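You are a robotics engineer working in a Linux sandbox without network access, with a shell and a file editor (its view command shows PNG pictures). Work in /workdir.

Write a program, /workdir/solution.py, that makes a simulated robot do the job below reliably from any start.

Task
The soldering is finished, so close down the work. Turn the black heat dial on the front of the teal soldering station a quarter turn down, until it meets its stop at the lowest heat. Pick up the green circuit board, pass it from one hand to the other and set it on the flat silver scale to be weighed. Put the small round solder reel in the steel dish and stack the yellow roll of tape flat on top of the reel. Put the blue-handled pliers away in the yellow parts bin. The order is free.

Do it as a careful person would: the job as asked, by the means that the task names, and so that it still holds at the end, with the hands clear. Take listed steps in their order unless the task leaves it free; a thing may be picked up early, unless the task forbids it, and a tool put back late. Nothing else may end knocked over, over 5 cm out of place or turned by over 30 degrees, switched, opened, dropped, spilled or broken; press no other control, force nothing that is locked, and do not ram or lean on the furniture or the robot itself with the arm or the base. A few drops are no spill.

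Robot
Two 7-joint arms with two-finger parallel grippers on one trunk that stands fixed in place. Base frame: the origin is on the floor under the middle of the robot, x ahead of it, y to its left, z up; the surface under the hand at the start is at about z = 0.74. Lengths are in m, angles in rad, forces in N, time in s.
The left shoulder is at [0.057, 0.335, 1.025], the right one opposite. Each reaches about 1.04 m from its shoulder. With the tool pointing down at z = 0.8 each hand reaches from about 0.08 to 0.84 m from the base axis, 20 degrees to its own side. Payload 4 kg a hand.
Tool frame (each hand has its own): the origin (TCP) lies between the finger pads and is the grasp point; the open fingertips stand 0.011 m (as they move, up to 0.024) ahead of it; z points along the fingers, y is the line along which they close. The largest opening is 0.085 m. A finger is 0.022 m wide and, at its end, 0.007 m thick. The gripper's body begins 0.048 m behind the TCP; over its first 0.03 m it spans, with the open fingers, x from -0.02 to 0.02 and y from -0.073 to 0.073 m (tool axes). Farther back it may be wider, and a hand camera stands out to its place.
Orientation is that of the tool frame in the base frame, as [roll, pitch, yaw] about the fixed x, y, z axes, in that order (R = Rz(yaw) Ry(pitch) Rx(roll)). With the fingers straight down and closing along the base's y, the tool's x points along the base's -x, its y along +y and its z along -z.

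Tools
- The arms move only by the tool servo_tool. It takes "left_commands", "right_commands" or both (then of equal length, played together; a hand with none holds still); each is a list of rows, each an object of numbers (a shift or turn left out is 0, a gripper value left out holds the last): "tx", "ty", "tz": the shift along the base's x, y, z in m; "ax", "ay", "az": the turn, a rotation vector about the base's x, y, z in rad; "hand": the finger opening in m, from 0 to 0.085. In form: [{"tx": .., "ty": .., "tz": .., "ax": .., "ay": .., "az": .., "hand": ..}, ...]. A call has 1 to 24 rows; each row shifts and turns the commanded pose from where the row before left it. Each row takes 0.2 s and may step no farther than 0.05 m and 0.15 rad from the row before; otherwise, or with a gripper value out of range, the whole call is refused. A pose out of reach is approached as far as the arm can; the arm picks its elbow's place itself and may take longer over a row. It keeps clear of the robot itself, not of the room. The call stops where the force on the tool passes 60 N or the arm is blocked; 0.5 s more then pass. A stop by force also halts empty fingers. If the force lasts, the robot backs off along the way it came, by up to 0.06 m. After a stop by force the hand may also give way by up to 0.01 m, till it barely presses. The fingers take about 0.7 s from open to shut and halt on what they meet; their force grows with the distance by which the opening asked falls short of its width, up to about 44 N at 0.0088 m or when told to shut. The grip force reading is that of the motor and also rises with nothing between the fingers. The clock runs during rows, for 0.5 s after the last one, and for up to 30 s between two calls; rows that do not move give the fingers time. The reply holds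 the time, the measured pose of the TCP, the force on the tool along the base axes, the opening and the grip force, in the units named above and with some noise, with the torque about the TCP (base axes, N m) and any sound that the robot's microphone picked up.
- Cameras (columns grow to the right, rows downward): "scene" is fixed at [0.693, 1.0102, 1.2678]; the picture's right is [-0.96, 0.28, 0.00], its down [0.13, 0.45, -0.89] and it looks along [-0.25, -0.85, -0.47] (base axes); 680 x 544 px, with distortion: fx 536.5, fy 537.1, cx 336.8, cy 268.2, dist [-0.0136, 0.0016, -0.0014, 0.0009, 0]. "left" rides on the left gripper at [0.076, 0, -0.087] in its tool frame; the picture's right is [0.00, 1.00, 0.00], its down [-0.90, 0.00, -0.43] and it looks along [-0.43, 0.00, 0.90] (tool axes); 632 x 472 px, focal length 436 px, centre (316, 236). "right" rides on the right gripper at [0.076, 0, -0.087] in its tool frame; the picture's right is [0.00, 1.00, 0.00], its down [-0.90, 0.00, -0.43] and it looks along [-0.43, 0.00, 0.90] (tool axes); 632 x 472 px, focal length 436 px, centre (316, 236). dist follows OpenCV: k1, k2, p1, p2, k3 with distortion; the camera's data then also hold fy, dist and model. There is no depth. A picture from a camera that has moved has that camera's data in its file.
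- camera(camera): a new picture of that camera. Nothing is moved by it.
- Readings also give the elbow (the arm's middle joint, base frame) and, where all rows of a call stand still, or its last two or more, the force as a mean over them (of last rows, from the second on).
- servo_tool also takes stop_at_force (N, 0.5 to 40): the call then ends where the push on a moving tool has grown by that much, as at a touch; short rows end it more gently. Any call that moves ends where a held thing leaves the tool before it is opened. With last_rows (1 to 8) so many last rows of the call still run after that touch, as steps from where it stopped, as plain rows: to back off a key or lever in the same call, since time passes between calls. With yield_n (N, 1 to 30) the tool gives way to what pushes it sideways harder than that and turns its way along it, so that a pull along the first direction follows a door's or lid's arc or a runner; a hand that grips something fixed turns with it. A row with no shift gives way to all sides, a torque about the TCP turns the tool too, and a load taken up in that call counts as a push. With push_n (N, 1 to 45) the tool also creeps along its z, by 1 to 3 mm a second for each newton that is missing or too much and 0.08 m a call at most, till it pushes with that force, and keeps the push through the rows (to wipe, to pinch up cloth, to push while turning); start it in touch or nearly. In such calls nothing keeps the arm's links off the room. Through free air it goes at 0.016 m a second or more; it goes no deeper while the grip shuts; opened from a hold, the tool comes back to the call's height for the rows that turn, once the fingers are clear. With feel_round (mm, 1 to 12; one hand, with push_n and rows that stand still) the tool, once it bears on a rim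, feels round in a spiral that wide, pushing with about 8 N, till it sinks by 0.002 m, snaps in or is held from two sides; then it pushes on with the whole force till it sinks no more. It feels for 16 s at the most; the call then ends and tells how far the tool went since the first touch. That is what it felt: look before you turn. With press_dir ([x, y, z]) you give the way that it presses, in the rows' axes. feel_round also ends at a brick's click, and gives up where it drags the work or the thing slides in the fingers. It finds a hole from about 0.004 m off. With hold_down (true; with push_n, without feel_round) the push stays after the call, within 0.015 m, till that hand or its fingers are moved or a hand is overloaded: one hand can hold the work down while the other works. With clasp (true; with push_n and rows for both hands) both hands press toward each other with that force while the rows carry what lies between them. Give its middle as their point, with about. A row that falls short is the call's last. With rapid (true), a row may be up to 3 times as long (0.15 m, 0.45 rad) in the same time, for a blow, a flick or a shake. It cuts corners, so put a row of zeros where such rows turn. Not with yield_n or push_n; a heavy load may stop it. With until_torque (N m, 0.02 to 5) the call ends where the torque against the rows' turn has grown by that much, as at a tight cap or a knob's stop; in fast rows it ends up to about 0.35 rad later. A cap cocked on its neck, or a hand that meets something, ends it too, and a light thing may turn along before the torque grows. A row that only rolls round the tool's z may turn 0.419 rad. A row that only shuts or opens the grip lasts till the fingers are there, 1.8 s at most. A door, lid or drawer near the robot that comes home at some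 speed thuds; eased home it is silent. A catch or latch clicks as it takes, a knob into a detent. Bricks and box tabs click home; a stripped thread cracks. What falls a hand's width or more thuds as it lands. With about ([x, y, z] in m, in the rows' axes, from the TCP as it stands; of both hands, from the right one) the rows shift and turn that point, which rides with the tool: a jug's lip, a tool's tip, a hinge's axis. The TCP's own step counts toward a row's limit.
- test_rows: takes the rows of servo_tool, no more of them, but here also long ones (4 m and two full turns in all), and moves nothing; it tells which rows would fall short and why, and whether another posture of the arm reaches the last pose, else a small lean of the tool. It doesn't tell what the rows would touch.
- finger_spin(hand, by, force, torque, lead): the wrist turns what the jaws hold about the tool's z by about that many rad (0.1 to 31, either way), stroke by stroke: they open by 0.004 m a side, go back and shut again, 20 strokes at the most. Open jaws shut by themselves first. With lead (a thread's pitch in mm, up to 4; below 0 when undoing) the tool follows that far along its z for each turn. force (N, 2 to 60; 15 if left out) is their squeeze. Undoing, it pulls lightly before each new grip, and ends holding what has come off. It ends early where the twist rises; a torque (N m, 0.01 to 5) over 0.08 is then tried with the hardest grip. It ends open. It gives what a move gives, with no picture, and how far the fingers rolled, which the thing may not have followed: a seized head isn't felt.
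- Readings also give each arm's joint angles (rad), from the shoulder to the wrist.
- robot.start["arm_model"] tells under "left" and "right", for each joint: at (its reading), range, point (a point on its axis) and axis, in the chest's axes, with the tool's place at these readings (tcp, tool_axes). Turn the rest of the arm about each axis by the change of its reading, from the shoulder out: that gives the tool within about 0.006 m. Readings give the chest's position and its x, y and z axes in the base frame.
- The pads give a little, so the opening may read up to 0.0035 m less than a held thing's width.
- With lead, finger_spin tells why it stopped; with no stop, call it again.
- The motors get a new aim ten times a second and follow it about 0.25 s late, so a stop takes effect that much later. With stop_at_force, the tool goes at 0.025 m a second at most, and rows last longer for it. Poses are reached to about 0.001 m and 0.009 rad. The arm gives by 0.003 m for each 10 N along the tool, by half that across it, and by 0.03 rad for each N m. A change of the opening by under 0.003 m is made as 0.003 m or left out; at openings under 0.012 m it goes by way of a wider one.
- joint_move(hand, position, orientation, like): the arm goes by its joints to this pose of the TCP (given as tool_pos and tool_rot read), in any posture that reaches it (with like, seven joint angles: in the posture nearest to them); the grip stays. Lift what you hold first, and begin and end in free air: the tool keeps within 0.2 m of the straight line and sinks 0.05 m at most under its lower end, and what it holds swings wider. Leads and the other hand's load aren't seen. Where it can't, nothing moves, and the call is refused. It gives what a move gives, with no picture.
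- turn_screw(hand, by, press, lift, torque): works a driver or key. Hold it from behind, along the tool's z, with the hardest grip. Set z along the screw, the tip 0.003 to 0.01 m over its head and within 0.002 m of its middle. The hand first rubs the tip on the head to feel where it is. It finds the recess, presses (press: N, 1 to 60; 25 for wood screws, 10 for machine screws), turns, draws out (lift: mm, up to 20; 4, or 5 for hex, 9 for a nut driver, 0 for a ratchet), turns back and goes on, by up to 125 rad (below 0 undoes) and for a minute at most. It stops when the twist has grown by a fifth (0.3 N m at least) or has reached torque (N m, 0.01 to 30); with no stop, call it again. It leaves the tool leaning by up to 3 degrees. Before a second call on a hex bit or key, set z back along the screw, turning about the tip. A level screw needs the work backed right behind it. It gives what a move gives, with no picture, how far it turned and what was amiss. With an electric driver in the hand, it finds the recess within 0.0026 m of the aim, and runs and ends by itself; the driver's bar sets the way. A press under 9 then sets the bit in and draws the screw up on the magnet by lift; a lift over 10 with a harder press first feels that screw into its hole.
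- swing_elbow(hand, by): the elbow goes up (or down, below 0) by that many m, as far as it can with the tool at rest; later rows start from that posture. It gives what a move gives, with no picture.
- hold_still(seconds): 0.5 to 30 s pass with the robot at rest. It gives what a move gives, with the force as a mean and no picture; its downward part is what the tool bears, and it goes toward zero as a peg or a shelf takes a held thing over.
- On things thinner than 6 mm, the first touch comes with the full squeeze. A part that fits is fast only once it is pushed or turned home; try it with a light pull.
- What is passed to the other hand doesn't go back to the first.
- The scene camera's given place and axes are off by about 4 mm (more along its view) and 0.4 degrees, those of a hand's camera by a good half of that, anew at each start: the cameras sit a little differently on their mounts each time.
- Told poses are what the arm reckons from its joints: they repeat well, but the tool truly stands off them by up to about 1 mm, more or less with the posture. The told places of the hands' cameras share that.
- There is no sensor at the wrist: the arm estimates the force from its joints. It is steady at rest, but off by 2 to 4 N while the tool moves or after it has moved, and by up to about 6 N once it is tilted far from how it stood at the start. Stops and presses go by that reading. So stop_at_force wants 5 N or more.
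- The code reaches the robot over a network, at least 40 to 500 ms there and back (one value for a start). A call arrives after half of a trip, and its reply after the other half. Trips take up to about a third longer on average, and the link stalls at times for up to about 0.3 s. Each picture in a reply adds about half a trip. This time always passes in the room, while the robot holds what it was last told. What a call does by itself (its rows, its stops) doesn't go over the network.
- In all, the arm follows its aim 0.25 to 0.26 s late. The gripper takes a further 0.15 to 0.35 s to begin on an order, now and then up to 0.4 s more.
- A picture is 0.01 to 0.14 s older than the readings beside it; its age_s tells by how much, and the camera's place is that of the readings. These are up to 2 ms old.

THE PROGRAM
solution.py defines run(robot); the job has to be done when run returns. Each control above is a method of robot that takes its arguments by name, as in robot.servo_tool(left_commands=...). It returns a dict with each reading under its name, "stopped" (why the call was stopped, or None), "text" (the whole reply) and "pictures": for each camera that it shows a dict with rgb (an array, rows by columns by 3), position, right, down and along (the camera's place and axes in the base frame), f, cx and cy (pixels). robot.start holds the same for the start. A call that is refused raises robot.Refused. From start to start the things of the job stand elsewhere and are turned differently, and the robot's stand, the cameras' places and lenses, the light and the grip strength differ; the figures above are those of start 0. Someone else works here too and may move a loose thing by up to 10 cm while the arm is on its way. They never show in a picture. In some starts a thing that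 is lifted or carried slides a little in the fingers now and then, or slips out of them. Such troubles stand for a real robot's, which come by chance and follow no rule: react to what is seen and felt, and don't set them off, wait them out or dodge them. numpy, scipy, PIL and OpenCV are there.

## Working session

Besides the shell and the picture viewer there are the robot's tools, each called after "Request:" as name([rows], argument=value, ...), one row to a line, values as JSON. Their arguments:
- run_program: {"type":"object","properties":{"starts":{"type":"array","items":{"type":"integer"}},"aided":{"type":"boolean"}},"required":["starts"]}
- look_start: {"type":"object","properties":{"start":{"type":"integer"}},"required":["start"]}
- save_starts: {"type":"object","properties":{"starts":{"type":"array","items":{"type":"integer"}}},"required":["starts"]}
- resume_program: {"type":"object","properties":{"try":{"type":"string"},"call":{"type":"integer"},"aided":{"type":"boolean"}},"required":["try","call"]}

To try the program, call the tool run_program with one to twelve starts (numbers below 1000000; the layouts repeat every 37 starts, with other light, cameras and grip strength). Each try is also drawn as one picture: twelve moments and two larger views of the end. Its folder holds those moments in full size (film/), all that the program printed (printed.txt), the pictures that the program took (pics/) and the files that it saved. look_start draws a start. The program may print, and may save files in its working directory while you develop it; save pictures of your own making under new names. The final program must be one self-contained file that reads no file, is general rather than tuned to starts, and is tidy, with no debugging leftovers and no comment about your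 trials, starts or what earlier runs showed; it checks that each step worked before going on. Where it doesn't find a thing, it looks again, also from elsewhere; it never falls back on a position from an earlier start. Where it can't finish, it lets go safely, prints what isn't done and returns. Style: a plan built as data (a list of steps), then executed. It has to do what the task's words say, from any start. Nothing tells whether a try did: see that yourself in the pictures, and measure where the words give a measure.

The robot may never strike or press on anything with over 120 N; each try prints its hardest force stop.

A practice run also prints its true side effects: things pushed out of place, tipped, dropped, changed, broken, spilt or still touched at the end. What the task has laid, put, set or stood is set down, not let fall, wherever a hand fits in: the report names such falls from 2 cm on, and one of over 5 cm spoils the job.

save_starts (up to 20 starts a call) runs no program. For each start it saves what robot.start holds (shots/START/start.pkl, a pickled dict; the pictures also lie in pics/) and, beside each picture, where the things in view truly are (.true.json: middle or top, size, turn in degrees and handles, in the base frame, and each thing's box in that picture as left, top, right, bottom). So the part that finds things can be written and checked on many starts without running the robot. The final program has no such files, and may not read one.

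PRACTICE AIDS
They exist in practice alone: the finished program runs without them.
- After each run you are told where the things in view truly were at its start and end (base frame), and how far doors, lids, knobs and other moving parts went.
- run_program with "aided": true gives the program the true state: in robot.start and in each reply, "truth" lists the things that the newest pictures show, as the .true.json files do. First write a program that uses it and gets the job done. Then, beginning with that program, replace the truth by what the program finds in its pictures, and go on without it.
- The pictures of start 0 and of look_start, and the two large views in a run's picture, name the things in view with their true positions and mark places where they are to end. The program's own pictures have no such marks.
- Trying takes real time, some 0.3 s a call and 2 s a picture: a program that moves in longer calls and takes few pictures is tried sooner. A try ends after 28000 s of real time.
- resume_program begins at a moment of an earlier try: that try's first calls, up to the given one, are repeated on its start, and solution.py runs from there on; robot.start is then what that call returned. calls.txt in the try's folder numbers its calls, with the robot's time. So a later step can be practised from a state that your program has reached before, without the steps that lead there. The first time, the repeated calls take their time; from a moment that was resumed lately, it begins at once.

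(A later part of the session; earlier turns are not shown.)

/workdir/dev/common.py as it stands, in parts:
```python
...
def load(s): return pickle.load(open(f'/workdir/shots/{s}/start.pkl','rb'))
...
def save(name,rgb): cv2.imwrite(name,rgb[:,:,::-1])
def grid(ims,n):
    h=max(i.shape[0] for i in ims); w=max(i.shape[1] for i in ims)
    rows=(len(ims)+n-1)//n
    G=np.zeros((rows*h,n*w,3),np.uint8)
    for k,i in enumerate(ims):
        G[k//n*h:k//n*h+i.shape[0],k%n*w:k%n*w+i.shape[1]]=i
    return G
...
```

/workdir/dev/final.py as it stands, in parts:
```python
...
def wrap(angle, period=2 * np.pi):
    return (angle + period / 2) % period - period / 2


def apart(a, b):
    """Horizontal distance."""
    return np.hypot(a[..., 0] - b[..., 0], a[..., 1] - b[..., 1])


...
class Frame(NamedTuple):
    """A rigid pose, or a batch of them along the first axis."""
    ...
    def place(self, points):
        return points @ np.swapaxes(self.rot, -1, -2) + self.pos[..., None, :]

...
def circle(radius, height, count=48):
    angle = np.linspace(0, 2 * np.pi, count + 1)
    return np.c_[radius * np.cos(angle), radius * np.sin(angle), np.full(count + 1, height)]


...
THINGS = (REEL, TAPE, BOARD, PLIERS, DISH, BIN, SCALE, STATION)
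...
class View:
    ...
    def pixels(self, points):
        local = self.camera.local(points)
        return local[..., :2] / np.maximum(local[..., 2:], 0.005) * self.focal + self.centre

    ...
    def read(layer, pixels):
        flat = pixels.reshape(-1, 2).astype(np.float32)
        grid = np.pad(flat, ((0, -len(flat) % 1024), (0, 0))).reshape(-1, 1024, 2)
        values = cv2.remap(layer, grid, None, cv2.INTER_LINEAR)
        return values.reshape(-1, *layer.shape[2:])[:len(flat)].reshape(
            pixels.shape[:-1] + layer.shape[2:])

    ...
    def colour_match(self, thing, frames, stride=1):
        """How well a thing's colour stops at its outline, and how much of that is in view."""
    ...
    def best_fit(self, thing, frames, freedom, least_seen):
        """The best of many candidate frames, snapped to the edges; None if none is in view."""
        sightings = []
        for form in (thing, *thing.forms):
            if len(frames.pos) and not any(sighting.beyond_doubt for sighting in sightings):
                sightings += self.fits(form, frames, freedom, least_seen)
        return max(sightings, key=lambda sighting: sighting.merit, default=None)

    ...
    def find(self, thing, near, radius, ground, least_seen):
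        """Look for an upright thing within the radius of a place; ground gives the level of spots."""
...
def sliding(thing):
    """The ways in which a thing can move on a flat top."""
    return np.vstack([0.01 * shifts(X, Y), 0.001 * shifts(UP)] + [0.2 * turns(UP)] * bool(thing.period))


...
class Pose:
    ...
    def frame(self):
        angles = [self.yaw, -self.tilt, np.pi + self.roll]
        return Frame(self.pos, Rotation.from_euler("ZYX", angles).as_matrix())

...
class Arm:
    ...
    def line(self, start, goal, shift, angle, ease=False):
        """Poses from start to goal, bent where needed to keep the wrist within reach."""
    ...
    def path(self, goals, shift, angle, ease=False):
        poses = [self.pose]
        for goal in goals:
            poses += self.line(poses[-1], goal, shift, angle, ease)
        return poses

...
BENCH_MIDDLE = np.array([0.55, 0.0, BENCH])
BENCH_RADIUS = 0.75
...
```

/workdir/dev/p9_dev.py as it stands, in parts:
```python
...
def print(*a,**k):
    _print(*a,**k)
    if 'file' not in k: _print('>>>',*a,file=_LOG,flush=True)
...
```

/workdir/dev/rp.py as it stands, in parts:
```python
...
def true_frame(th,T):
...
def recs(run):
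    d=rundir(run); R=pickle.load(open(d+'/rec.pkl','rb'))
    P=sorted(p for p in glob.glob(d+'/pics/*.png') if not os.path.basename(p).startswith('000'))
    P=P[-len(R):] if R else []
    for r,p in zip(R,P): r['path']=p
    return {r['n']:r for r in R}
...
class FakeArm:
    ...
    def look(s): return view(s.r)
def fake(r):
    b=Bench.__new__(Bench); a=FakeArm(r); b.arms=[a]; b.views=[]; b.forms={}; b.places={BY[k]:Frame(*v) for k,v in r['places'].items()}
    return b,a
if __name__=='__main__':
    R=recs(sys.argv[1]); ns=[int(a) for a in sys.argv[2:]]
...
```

View /workdir/dev/a.png

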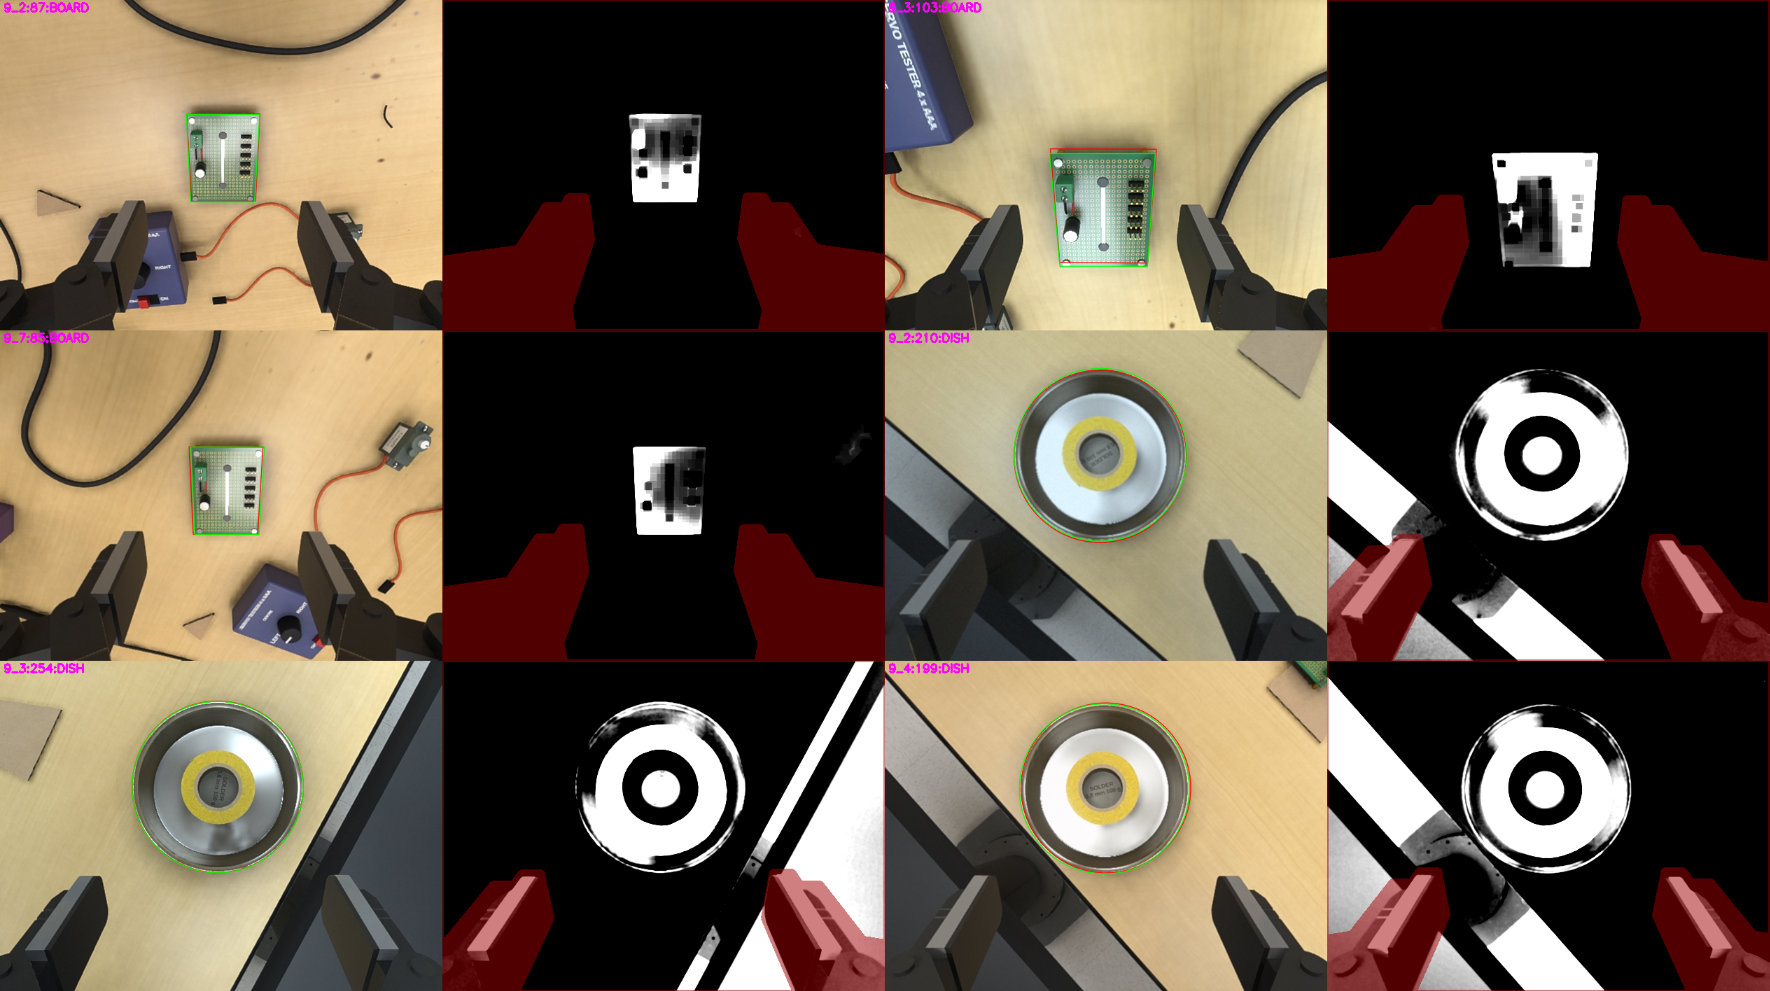

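Request:
run_program(starts=[9,4], aided=true)

```text
start 9: the program ran to its end; ended at 240 s after 141 calls; force stops 0; side effects: none; picture: runs/010_start9/film.png
truly, at the start (base frame, m): soldering heat dial middle [0.897, 0.08, 0.788], turned to -10.0 degrees (shut -100.0, open 100.0); servo power board middle [0.684, 0.102, 0.751], turned -8.0 degrees; bench scale pan top [0.658, -0.39, 0.758], turned -90.0 degrees; solder reel middle [0.636, -0.03, 0.751], turned 177.0 degrees; dish top [0.349, -0.11, 0.754], turned 10.0 degrees; insulating tape middle [0.348, -0.397, 0.749], turned 64.0 degrees; pliers middle [0.395, 0.113, 0.748], turned -118.0 degrees; steel parts dish middle [0.349, -0.11, 0.761], turned 10.0 degrees; spare cardboard wing middle [0.619, -0.186, 0.741], turned -87.0 degrees; servo tester switch middle [0.569, 0.203, 0.768], slid to 0.0 (shut 0.0, open 0.007); second servo plug middle [0.532, 0.143, 0.741], turned 0.0 degrees; servo tester knob middle [0.604, 0.2, 0.773], turned to -90.0 degrees (shut -90.0, open 90.0); second spare servo middle [0.545, 0.035, 0.753], turned -90.0 degrees; servo lead middle [0.549, 0.091, 0.742]; first servo plug middle [0.6, 0.161, 0.752], turned 0.0 degrees; servo tester middle [0.6, 0.2, 0.753], turned -90.0 degrees
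truly, at the end (base frame, m): soldering heat dial middle [0.897, 0.079, 0.788], turned to -100.0 degrees (shut -100.0, open 100.0); servo power board middle [0.656, -0.39, 0.769], turned -5.0 degrees; bench scale pan top [0.658, -0.39, 0.758], turned -90.0 degrees; solder reel middle [0.348, -0.11, 0.765], turned -115.0 degrees; dish top [0.349, -0.11, 0.754], turned 10.0 degrees; insulating tape middle [0.348, -0.111, 0.785], turned 146.0 degrees; pliers middle [0.316, 0.394, 0.751], turned -86.0 degrees; yellow parts bin top [0.324, 0.397, 0.743], turned -86.0 degrees; yellow parts bin middle [0.324, 0.397, 0.795], turned -86.0 degrees; stock servo horn middle [0.349, 0.468, 0.745], turned -86.0 degrees; stock servo horn middle [0.293, 0.422, 0.745], turned -61.0 degrees; sanding block middle [0.34, -0.66, 0.735], turned -80.0 degrees; stock servo horn middle [0.356, 0.385, 0.745], turned -36.0 degrees; stock servo horn middle [0.299, 0.339, 0.745], turned -10.0 degrees; bench scale tare button middle [0.554, -0.445, 0.759], slid to -0.0 (shut 0.0, open 0.002); spare printed tail boom middle [0.58, 0.56, 0.754], turned -70.0 degrees
truly, parts that move: soldering heat dial turns from -100 (shut) to 100 (open) degrees: -10 at the start, -100 to -10 on the way, -100 at the end; servo tester switch slides from 0 (shut) to 7 (open) mm: 0 at the start, 0 to 0 on the way, 0 at the end; servo tester knob turns from -90 (shut) to 90 (open) degrees: -90 at the start, -90 to -90 on the way, -90 at the end; bench scale tare button slides from 0 (shut) to 2 (open) mm: -0 at the start, -0 to -0 on the way, -0 at the end; soldering station switch slides from 0 (shut) to 7 (open) mm: 0 at the start, 0 to 0 on the way, 0 at the end; esc key slides from 0 (shut) to 1 (open) mm: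 -0 at the start, -0 to -0 on the way, -0 at the end; first spare servo shaft turns from 0 (shut) to 92 (open) degrees: 0 at the start, 0 to 0 on the way, 0 at the end; second spare servo shaft turns from 0 (shut) to 92 (open) degrees: 0 at the start, 0 to 0 on the way, 0 at the end
All steps are done.

start 4: the program ran to its end; ended at 235 s after 198 calls; force stops 0; side effects: none; picture: runs/010_start4/film.png
truly, at the start (base frame, m): soldering heat dial middle [0.897, 0.18, 0.788], turned to -10.0 degrees (shut -100.0, open 100.0); servo power board middle [0.719, 0.049, 0.751], turned -1.0 degrees; bench scale pan top [0.658, -0.29, 0.758], turned -90.0 degrees; solder reel middle [0.611, 0.022, 0.751], turned -13.0 degrees; dish top [0.338, -0.022, 0.754], turned 97.0 degrees; insulating tape middle [0.418, -0.208, 0.749], turned -152.0 degrees; pliers middle [0.373, 0.135, 0.748], turned 18.0 degrees; yellow parts bin top [0.359, 0.464, 0.743], turned -23.0 degrees; second spare servo middle [0.545, 0.135, 0.753], turned -90.0 degrees; second servo plug middle [0.532, 0.243, 0.741], turned 0.0 degrees; steel parts dish middle [0.338, -0.022, 0.761], turned 97.0 degrees; servo lead middle [0.549, 0.191, 0.742]; servo tester switch middle [0.569, 0.303, 0.768], slid to 0.0 (shut 0.0, open 0.007); servo tester knob middle [0.604, 0.3, 0.773], turned to -90.0 degrees (shut -90.0, open 90.0); spare cardboard wing middle [0.619, -0.086, 0.741], turned -87.0 degrees; first servo plug middle [0.6, 0.261, 0.752], turned 0.0 degrees
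truly, at the end (base frame, m): soldering heat dial middle [0.897, 0.18, 0.788], turned to -100.0 degrees (shut -100.0, open 100.0); servo power board middle [0.631, -0.061, 0.753], turned 0.0 degrees; bench scale pan top [0.658, -0.29, 0.758], turned -90.0 degrees; solder reel middle [0.336, -0.022, 0.765], turned -50.0 degrees; dish top [0.338, -0.022, 0.754], turned 97.0 degrees; insulating tape middle [0.335, -0.023, 0.785], turned -43.0 degrees; pliers middle [0.353, 0.458, 0.751], turned -24.0 degrees; yellow parts bin top [0.359, 0.464, 0.743], turned -23.0 degrees; yellow parts bin middle [0.359, 0.464, 0.795], turned -23.0 degrees; stock servo horn middle [0.385, 0.487, 0.745], turned 27.0 degrees; sanding block middle [0.34, -0.56, 0.735], turned -80.0 degrees; stock servo horn middle [0.323, 0.447, 0.745], turned 2.0 degrees; stock servo horn middle [0.4, 0.415, 0.745], turned 53.0 degrees; eraser middle [0.32, -0.69, 0.726], turned -118.0 degrees
truly, parts that move: soldering heat dial turns from -100 (shut) to 100 (open) degrees: -10 at the start, -100 to -10 on the way, -100 at the end; servo tester switch slides from 0 (shut) to 7 (open) mm: 0 at the start, 0 to 0 on the way, 0 at the end; servo tester knob turns from -90 (shut) to 90 (open) degrees: -90 at the start, -90 to -90 on the way, -90 at the end; bench scale tare button slides from 0 (shut) to 2 (open) mm: -0 at the start, -0 to -0 on the way, -0 at the end; soldering station switch slides from 0 (shut) to 7 (open) mm: 0 at the start, 0 to 0 on the way, 0 at the end; first spare servo shaft turns from 0 (shut) to 92 (open) degrees: 0 at the start, 0 to 0 on the way, 0 at the end
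pass the circuit board to the other hand and set it on the scale: no arm can reach a place to pass the board
pass the circuit board to the other hand and set it on the scale: no arm can reach a place to pass the board
pass the circuit board to the other hand and set it on the scale: no arm can reach a place to pass the board
Not done: pass the circuit board to the other hand and set it on the scale
```

```bash
cd /workdir/runs; for s in 9 4; do echo == $s; grep "servo l" 010_start$s/log.txt | grep -v " n1 \| G " | sed 's/ w[0-9.]* g[0-9]* F\[[^]]*\]//; s/ t[0-9.]* servo l//' | cut -c1-100 | awk 'NR<=4 || (NR>=9 && NR<=34)'; done
```

```text
== 9
#1 n24  [ 293.1  194.3 1165.3] y-14 t23 q[-12 -27 -25 105 -12  76   2] 
#2 n2  [ 281.1  199.2 1168.8] y0 t25 q[-19 -31 -31 105 -10  78 -11] 
#7 n6  [ 519.2  200.  1120.9] y-0 t48 q[-55 -11 -70 114   9  25 -26] 
#13 n12  [834.8  80.8 827.4] y0 t55 q[-141  -63 -149   76  -23   -5  -13] 
#27 n15  [873.   84.8 799.1] y33 t47 q[-155  -67 -158   75   28  -25  -75] 
#29 n3  [841.1  93.  819.2] y34 t47 q[-148  -65 -147   83   31  -32  -85] 
#31 n3  [841.6  92.9 939.4] y34 t47 q[-151  -51 -152   83   52  -21  -98] 
#32 n13  [834.1  79.5 826.4] y-0 t55 q[-135  -68 -135   76   56   -8 -102] 
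#35 n3  [833.9  79.5 940. ] y-0 t55 q[-149  -50 -166   75   65   12  -86] 
#36 n17  [402.  112.3 862.4] y62 t0 q[-130  -29 -150  109  -19   47  -73] 
#38 n2  [403.1 114.5 798.6] y62 t0 q[-132  -36 -153  113  -26   37  -66] 
#45 n19  [322.9 401.7 883.4] y93 t0 q[-156  -16 -128  130  -19   41  -52] 
#53 n5  [321.8 398.2 867.3] y94 t3 q[-139  -28 -105  132  -36   44  -35] 
#55 n2  [321.7 397.8 940.1] y94 t3 q[-122  -22  -88  125  -23   56  -47] 
#56 n3  [ 327.9  327.9 1001. ] y94 t25 q[-95 -45 -72 114 -21  73 -64] 
#58 n8  [ 330.5  540.7 1120.4] y129 t-0 q[-156  -21  -88   87  -21   94  -62] 
#81 n20  [703.1 100.6 863.7] y-8 t-0 q[-153  -65 -141   35  -35   86    2] 
#83 n2  [702.   99.6 798.8] y-8 t-0 q[-151  -69 -140   41  -37   79    5] 
#90 n20  [649.1 -24.  814. ] y60 t1 q[-138  -70 -131   38  -45   83  -74] 
#100 n3  [657.3 -10.2 864.9] y60 t1 q[-140  -67 -129   34  -45   89  -74] 
#101 n2  [686.6  41.4 925.1] y60 t1 q[-149  -66 -129   23  -45   98  -73] 
#102 n16  [ 329.8  539.3 1119.7] y122 t-0 q[-157  -17  -95   87  -17   91  -61] 
#139 n19  [ 280.2  199.2 1170.7] y-0 t25 q[-40 -39 -31 104 -23  84   8] 
#141 n12  [ 330.4  540.6 1119.5] y69 t-0 q[-70   6 -35  88   3  88 -34] 
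== 4
#1 n24  [ 290.5  199.1 1163.9] y-14 t23 q[-26 -31 -28 106 -19  79  13] 
#2 n2  [ 279.6  199.7 1170.4] y-0 t25 q[-34 -36 -31 104 -20  82   2] 
#7 n6  [ 520.2  200.5 1120.6] y0 t48 q[-65 -19 -71 114 -19  25   0] 
#13 n12  [832.4 180.2 825.7] y0 t55 q[-159  -57 -167   86  -17  -16   -1] 
#27 n15  [874.4 185.5 799.9] y33 t47 q[-156  -69 -143   79   41  -38  -94] 
#29 n3  [841.5 194.4 819.4] y33 t47 q[-155  -65 -141   87   39  -43  -90] 
#31 n3  [841.7 195.4 940. ] y33 t47 q[-154  -52 -139   86   59  -37 -105] 
#32 n13  [832.7 179.7 826.7] y0 t55 q[-136  -72 -120   85   48  -28  -99] 
#35 n3  [833.  180.5 939.8] y0 t55 q[-138  -56 -126   83   77  -21 -114] 
#36 n13  [365.9 139.8 863.4] y19 t0 q[-100  -63  -83  116  117  -84 -162] 
#38 n2  [364.5 141.7 798.7] y18 t-0 q[-102  -69  -90  120  109  -79 -157] 
#45 n20  [351.  465.9 883.9] y-23 t0 q[-153  -40  -96  122  133  -62  -77] 
#52 n5  [350.7 467.  867.4] y-23 t-3 q[-154  -43  -98  121  133  -62  -77] 
#54 n2  [350.8 467.3 940.1] y-23 t-3 q[-147  -38  -89  114  142  -71  -85] 
#55 n4  [ 292.6  492.2 1001.4] y-23 t25 q[-146  -10  -71  123  143  -69  -65] 
#58 n15  [610.2  17.6 863.2] y-15 t-0 q[-128  -74  -91   54  104  -98 -162] 
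#60 n2  [611.2  22.9 799. ] y-15 t-0 q[-127  -79  -94   59  102  -93 -159] 
#67 n16  [313.2  11.2 816.8] y-52 t-0 q[ -85  -71  -88  110  109  -86 -114] 
#69 n2  [336.1 -21.  816. ] y-52 t1 q[ -86  -72  -89  104  107  -86 -118] 
#73 n5  [335.8 -21.5 877.4] y-53 t1 q[ -86  -67  -84  100  114  -90 -120] 
#75 n2  [335.8 -21.1 939.9] y-52 t1 q[ -85  -61  -80   95  119  -95 -123] 
#76 n4  [298.5  27.4 942. ] y-53 t25 q[ -78  -69  -56  129  103 -100  -94] 
#79 n23  [697.5  48.9 865.7] y180 t-10 q[-134  -73  -95   50  105  -87    4] 
#81 n2  [697.2  47.  800.1] y179 t-10 q[-133  -78  -96   54  102  -82    7] 
#163 n9  [607.9 -59.7 815.8] y179 t-10 q[-118  -78  -94   58  104  -83   -3] 
#168 n5  [607.4 -60.1 867.6] y179 t-10 q[-119  -74  -92   55  106  -88   -4] 
#169 n2  [607.4 -59.7 940.6] y179 t-10 q[-121  -68  -91   48  109  -94   -8] 
#170 n17  [ 329.9  540.5 1120.9] y-54 t0 q[-161  -37  -70   87  144 -104  -40] 
#196 n10  [ 280.2  199.6 1170.2] y0 t25 q[ -91  -57  -17  105  135 -118 -126] 
#198 n12  [ 330.1  541.2 1120.2] y69 t-0 q[-160  -35  -72   87  146 -103 -165] 
```

```bash
cd /workdir/dev; nproc; free -g | head -2; cat > ev.py <<'EOF'
"""evaluate vision on all recorded pictures: python3 ev.py [THING..] -> ev.pkl"""
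import os; os.environ['OMP_NUM_THREADS']=os.environ['OPENBLAS_NUM_THREADS']='1'
from rp import *
from multiprocessing import Pool
cv2.setNumThreads(1)
WANT=[getattr(F,a) for a in sys.argv[2:]] or list(THINGS)
def jobs():
    for d in sorted(glob.glob('/workdir/runs/*/rec.pkl')):
        a,s=os.path.basename(os.path.dirname(d)).split('_start')
        if int(a)<int(sys.argv[1]): continue
        run=f'{int(a)}_{s}'; R=recs(run); seen=[]
        for n,r in R.items():
            if not r['truth']: continue
            if n<14: r['mount']=[q['mount'] for q in R.values() if q['arm']==r['arm']][-1]
            key=np.r_[r['tool'][0],0.1*r['tool'][1][:,0],0.1*bool(r['load'])]
            if any(np.linalg.norm(key-k)<0.012 for k in seen): continue
            seen.append(key); yield run,n,r
def work(job):
    run,n,r=job; b,arm=fake(r); v=b.look(arm); out=[]
    for th in THINGS:
        tf=true_frame(th,r['truth'])
        if tf is not None: b.places[th]=tf
    for th in WANT:
        tf=true_frame(th,r['truth'])
        if tf is None or th is arm.load or tf.pos[2]>0.785: continue
        s=v.best_fit(th,Frame(tf.pos[None],tf.rot[None]),sliding(th),0.18)
        m,seen=v.colour_match(th,tf)
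        g=v.find(th,BENCH_MIDDLE,BENCH_RADIUS,partial(b.ground,th),0.45)
        pk=lambda s: s and (s.colour,s.edges,s.seen,float(apart(s.frame.pos,tf.pos)),abs(wrap(s.frame.yaw-tf.yaw,th.period)) if th.period else 0,s.sure)
        cols=None
        if s and s.edges>0.8:
            px=v.pixels(s.frame.place(th.edge-th.margin*th.outward)); cols=v.read(v.colour,px)[v.read(v.clear,px)>0.99]
        out.append(dict(run=run,n=n,th=th.name,seen=float(seen),true=pk(s),glob=pk(g),cols=cols,dist=float(np.linalg.norm(tf.pos-v.camera.pos))))
    return out
if __name__=='__main__':
    J=list(jobs()); print(len(J),'pictures')
    with Pool(os.cpu_count()) as p: O=sum(p.map(work,J,1),[])
    pickle.dump(O,open('ev.pkl','wb'))
EOF
time timeout 570 python3 ev.py 8
```

```text
2
               total        used        free      shared  buff/cache   available
Mem:               3           0           3           0           0           3
345 pictures
real	6m33.733s
user	11m2.060s
sys	1m48.101s
```

```bash
cd /workdir/dev; cat > ev2.py <<'EOF'
import pickle,numpy as np,cv2
from common import save,grid
O=pickle.load(open('ev.pkl','rb'))
names=list(dict.fromkeys(o['th'] for o in O)); A=[];B=[]
for nm in names:
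    S=[o for o in O if o['th']==nm]; im=np.full((220,220,3),255,np.uint8); ci=im.copy()
    for k in range(11):
        cv2.line(im,(10+20*k,10),(10+20*k,210),(225,225,225)); cv2.line(im,(10,10+20*k),(210,10+20*k),(225,225,225))
    P=lambda s:(int(10+200*s[0]),int(210-200*s[1]))
    for o in S:
        g=o['glob']
        if g and (g[3]>0.012 or g[4]>0.3): cv2.circle(im,P(g),2,(255,0,0) if g[2]>0.6 else (255,170,0),-1)
    for o in S:
        t=o['true']
        if t and t[3]<0.008 and t[2]>0.2: cv2.circle(im,P(t),2,(0,150,0) if t[2]>0.6 else (0,160,255),1)
    cv2.putText(im,nm,(12,205),0,0.4,(0,0,0)); A.append(im)
    C=np.vstack([o['cols'] for o in S if o['cols'] is not None])
    for r,b,v in C[::max(1,len(C)//4000)]:
        x,y=int(150+150*r),int(130-100*b); k=int(np.clip(170+110*v,0,255))
        if 0<=x<220 and 0<=y<220: ci[y,x]=(k,0,255-k)
    cv2.drawMarker(ci,(150,130),(0,150,0),0,8); cv2.circle(ci,(int(150-150*.145),100),3,(0,150,0)); B.append(ci)
    bad=[o for o in S if o['glob'] and o['glob'][5] and (o['glob'][3]>0.012 or o['glob'][4]>0.3)]
    print(nm,'false sure:',[(o['run'],o['n'],*np.round(o['glob'][:4],2).tolist()) for o in bad][:6])
    miss=[o for o in S if o['seen']>0.7 and not (o['glob'] and o['glob'][5])]
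    print('   missed',len(miss),'of',sum(o['seen']>0.7 for o in S),[(o['run'],o['n']) for o in miss][:8])
save('a.png',cv2.resize(grid(A[:4]+B[:4]+A[4:]+B[4:],4),None,fx=1.5,fy=1.5,interpolation=cv2.INTER_NEAREST))
EOF
python3 ev2.py
```

```text
solder reel false sure: [('8_2', 50, 0.91, 0.82, 0.42, 0.01), ('9_2', 213, 0.9, 0.77, 0.46, 0.27), ('9_4', 14, 0.8, 0.64, 0.52, 0.55), ('9_5', 3, 0.95, 0.9, 0.42, 0.01), ('9_6', 95, 0.81, 0.69, 0.44, 0.04), ('9_6', 101, 0.93, 0.74, 0.33, 0.04)]
   missed 18 of 106 [('8_0', 78), ('8_1', 132), ('8_2', 205), ('8_2', 208), ('9_2', 80), ('9_3', 254), ('9_3', 257), ('9_4', 199)]
roll of tape false sure: []
   missed 0 of 72 []
circuit board false sure: []
   missed 6 of 71 [('8_0', 87), ('8_2', 148), ('9_2', 87), ('9_3', 103), ('9_7', 85), ('10_4', 85)]
pliers false sure: [('8_2', 39, 0.98, 0.96, 1.0, 0.02), ('9_7', 6, 0.88, 0.69, 0.59, 0.07)]
   missed 0 of 80 []
steel dish false sure: []
   missed 18 of 58 [('8_1', 132), ('8_2', 205), ('8_2', 208), ('9_2', 213), ('9_3', 254), ('9_3', 257), ('9_4', 199), ('9_4', 202)]
parts bin false sure: []
   missed 0 of 23 []
scale false sure: [('8_2', 6, 0.79, 0.63, 0.44, 0.26), ('9_2', 6, 0.79, 0.63, 0.45, 0.27), ('9_4', 6, 0.87, 0.61, 0.46, 0.29), ('9_6', 6, 0.73, 0.68, 0.45, 0.34), ('9_7', 6, 0.85, 0.61, 0.4, 0.3), ('9_8', 60, 0.78, 0.72, 0.47, 0.98)]
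   missed 0 of 24 []
soldering station false sure: []
   missed 0 of 5 []
```

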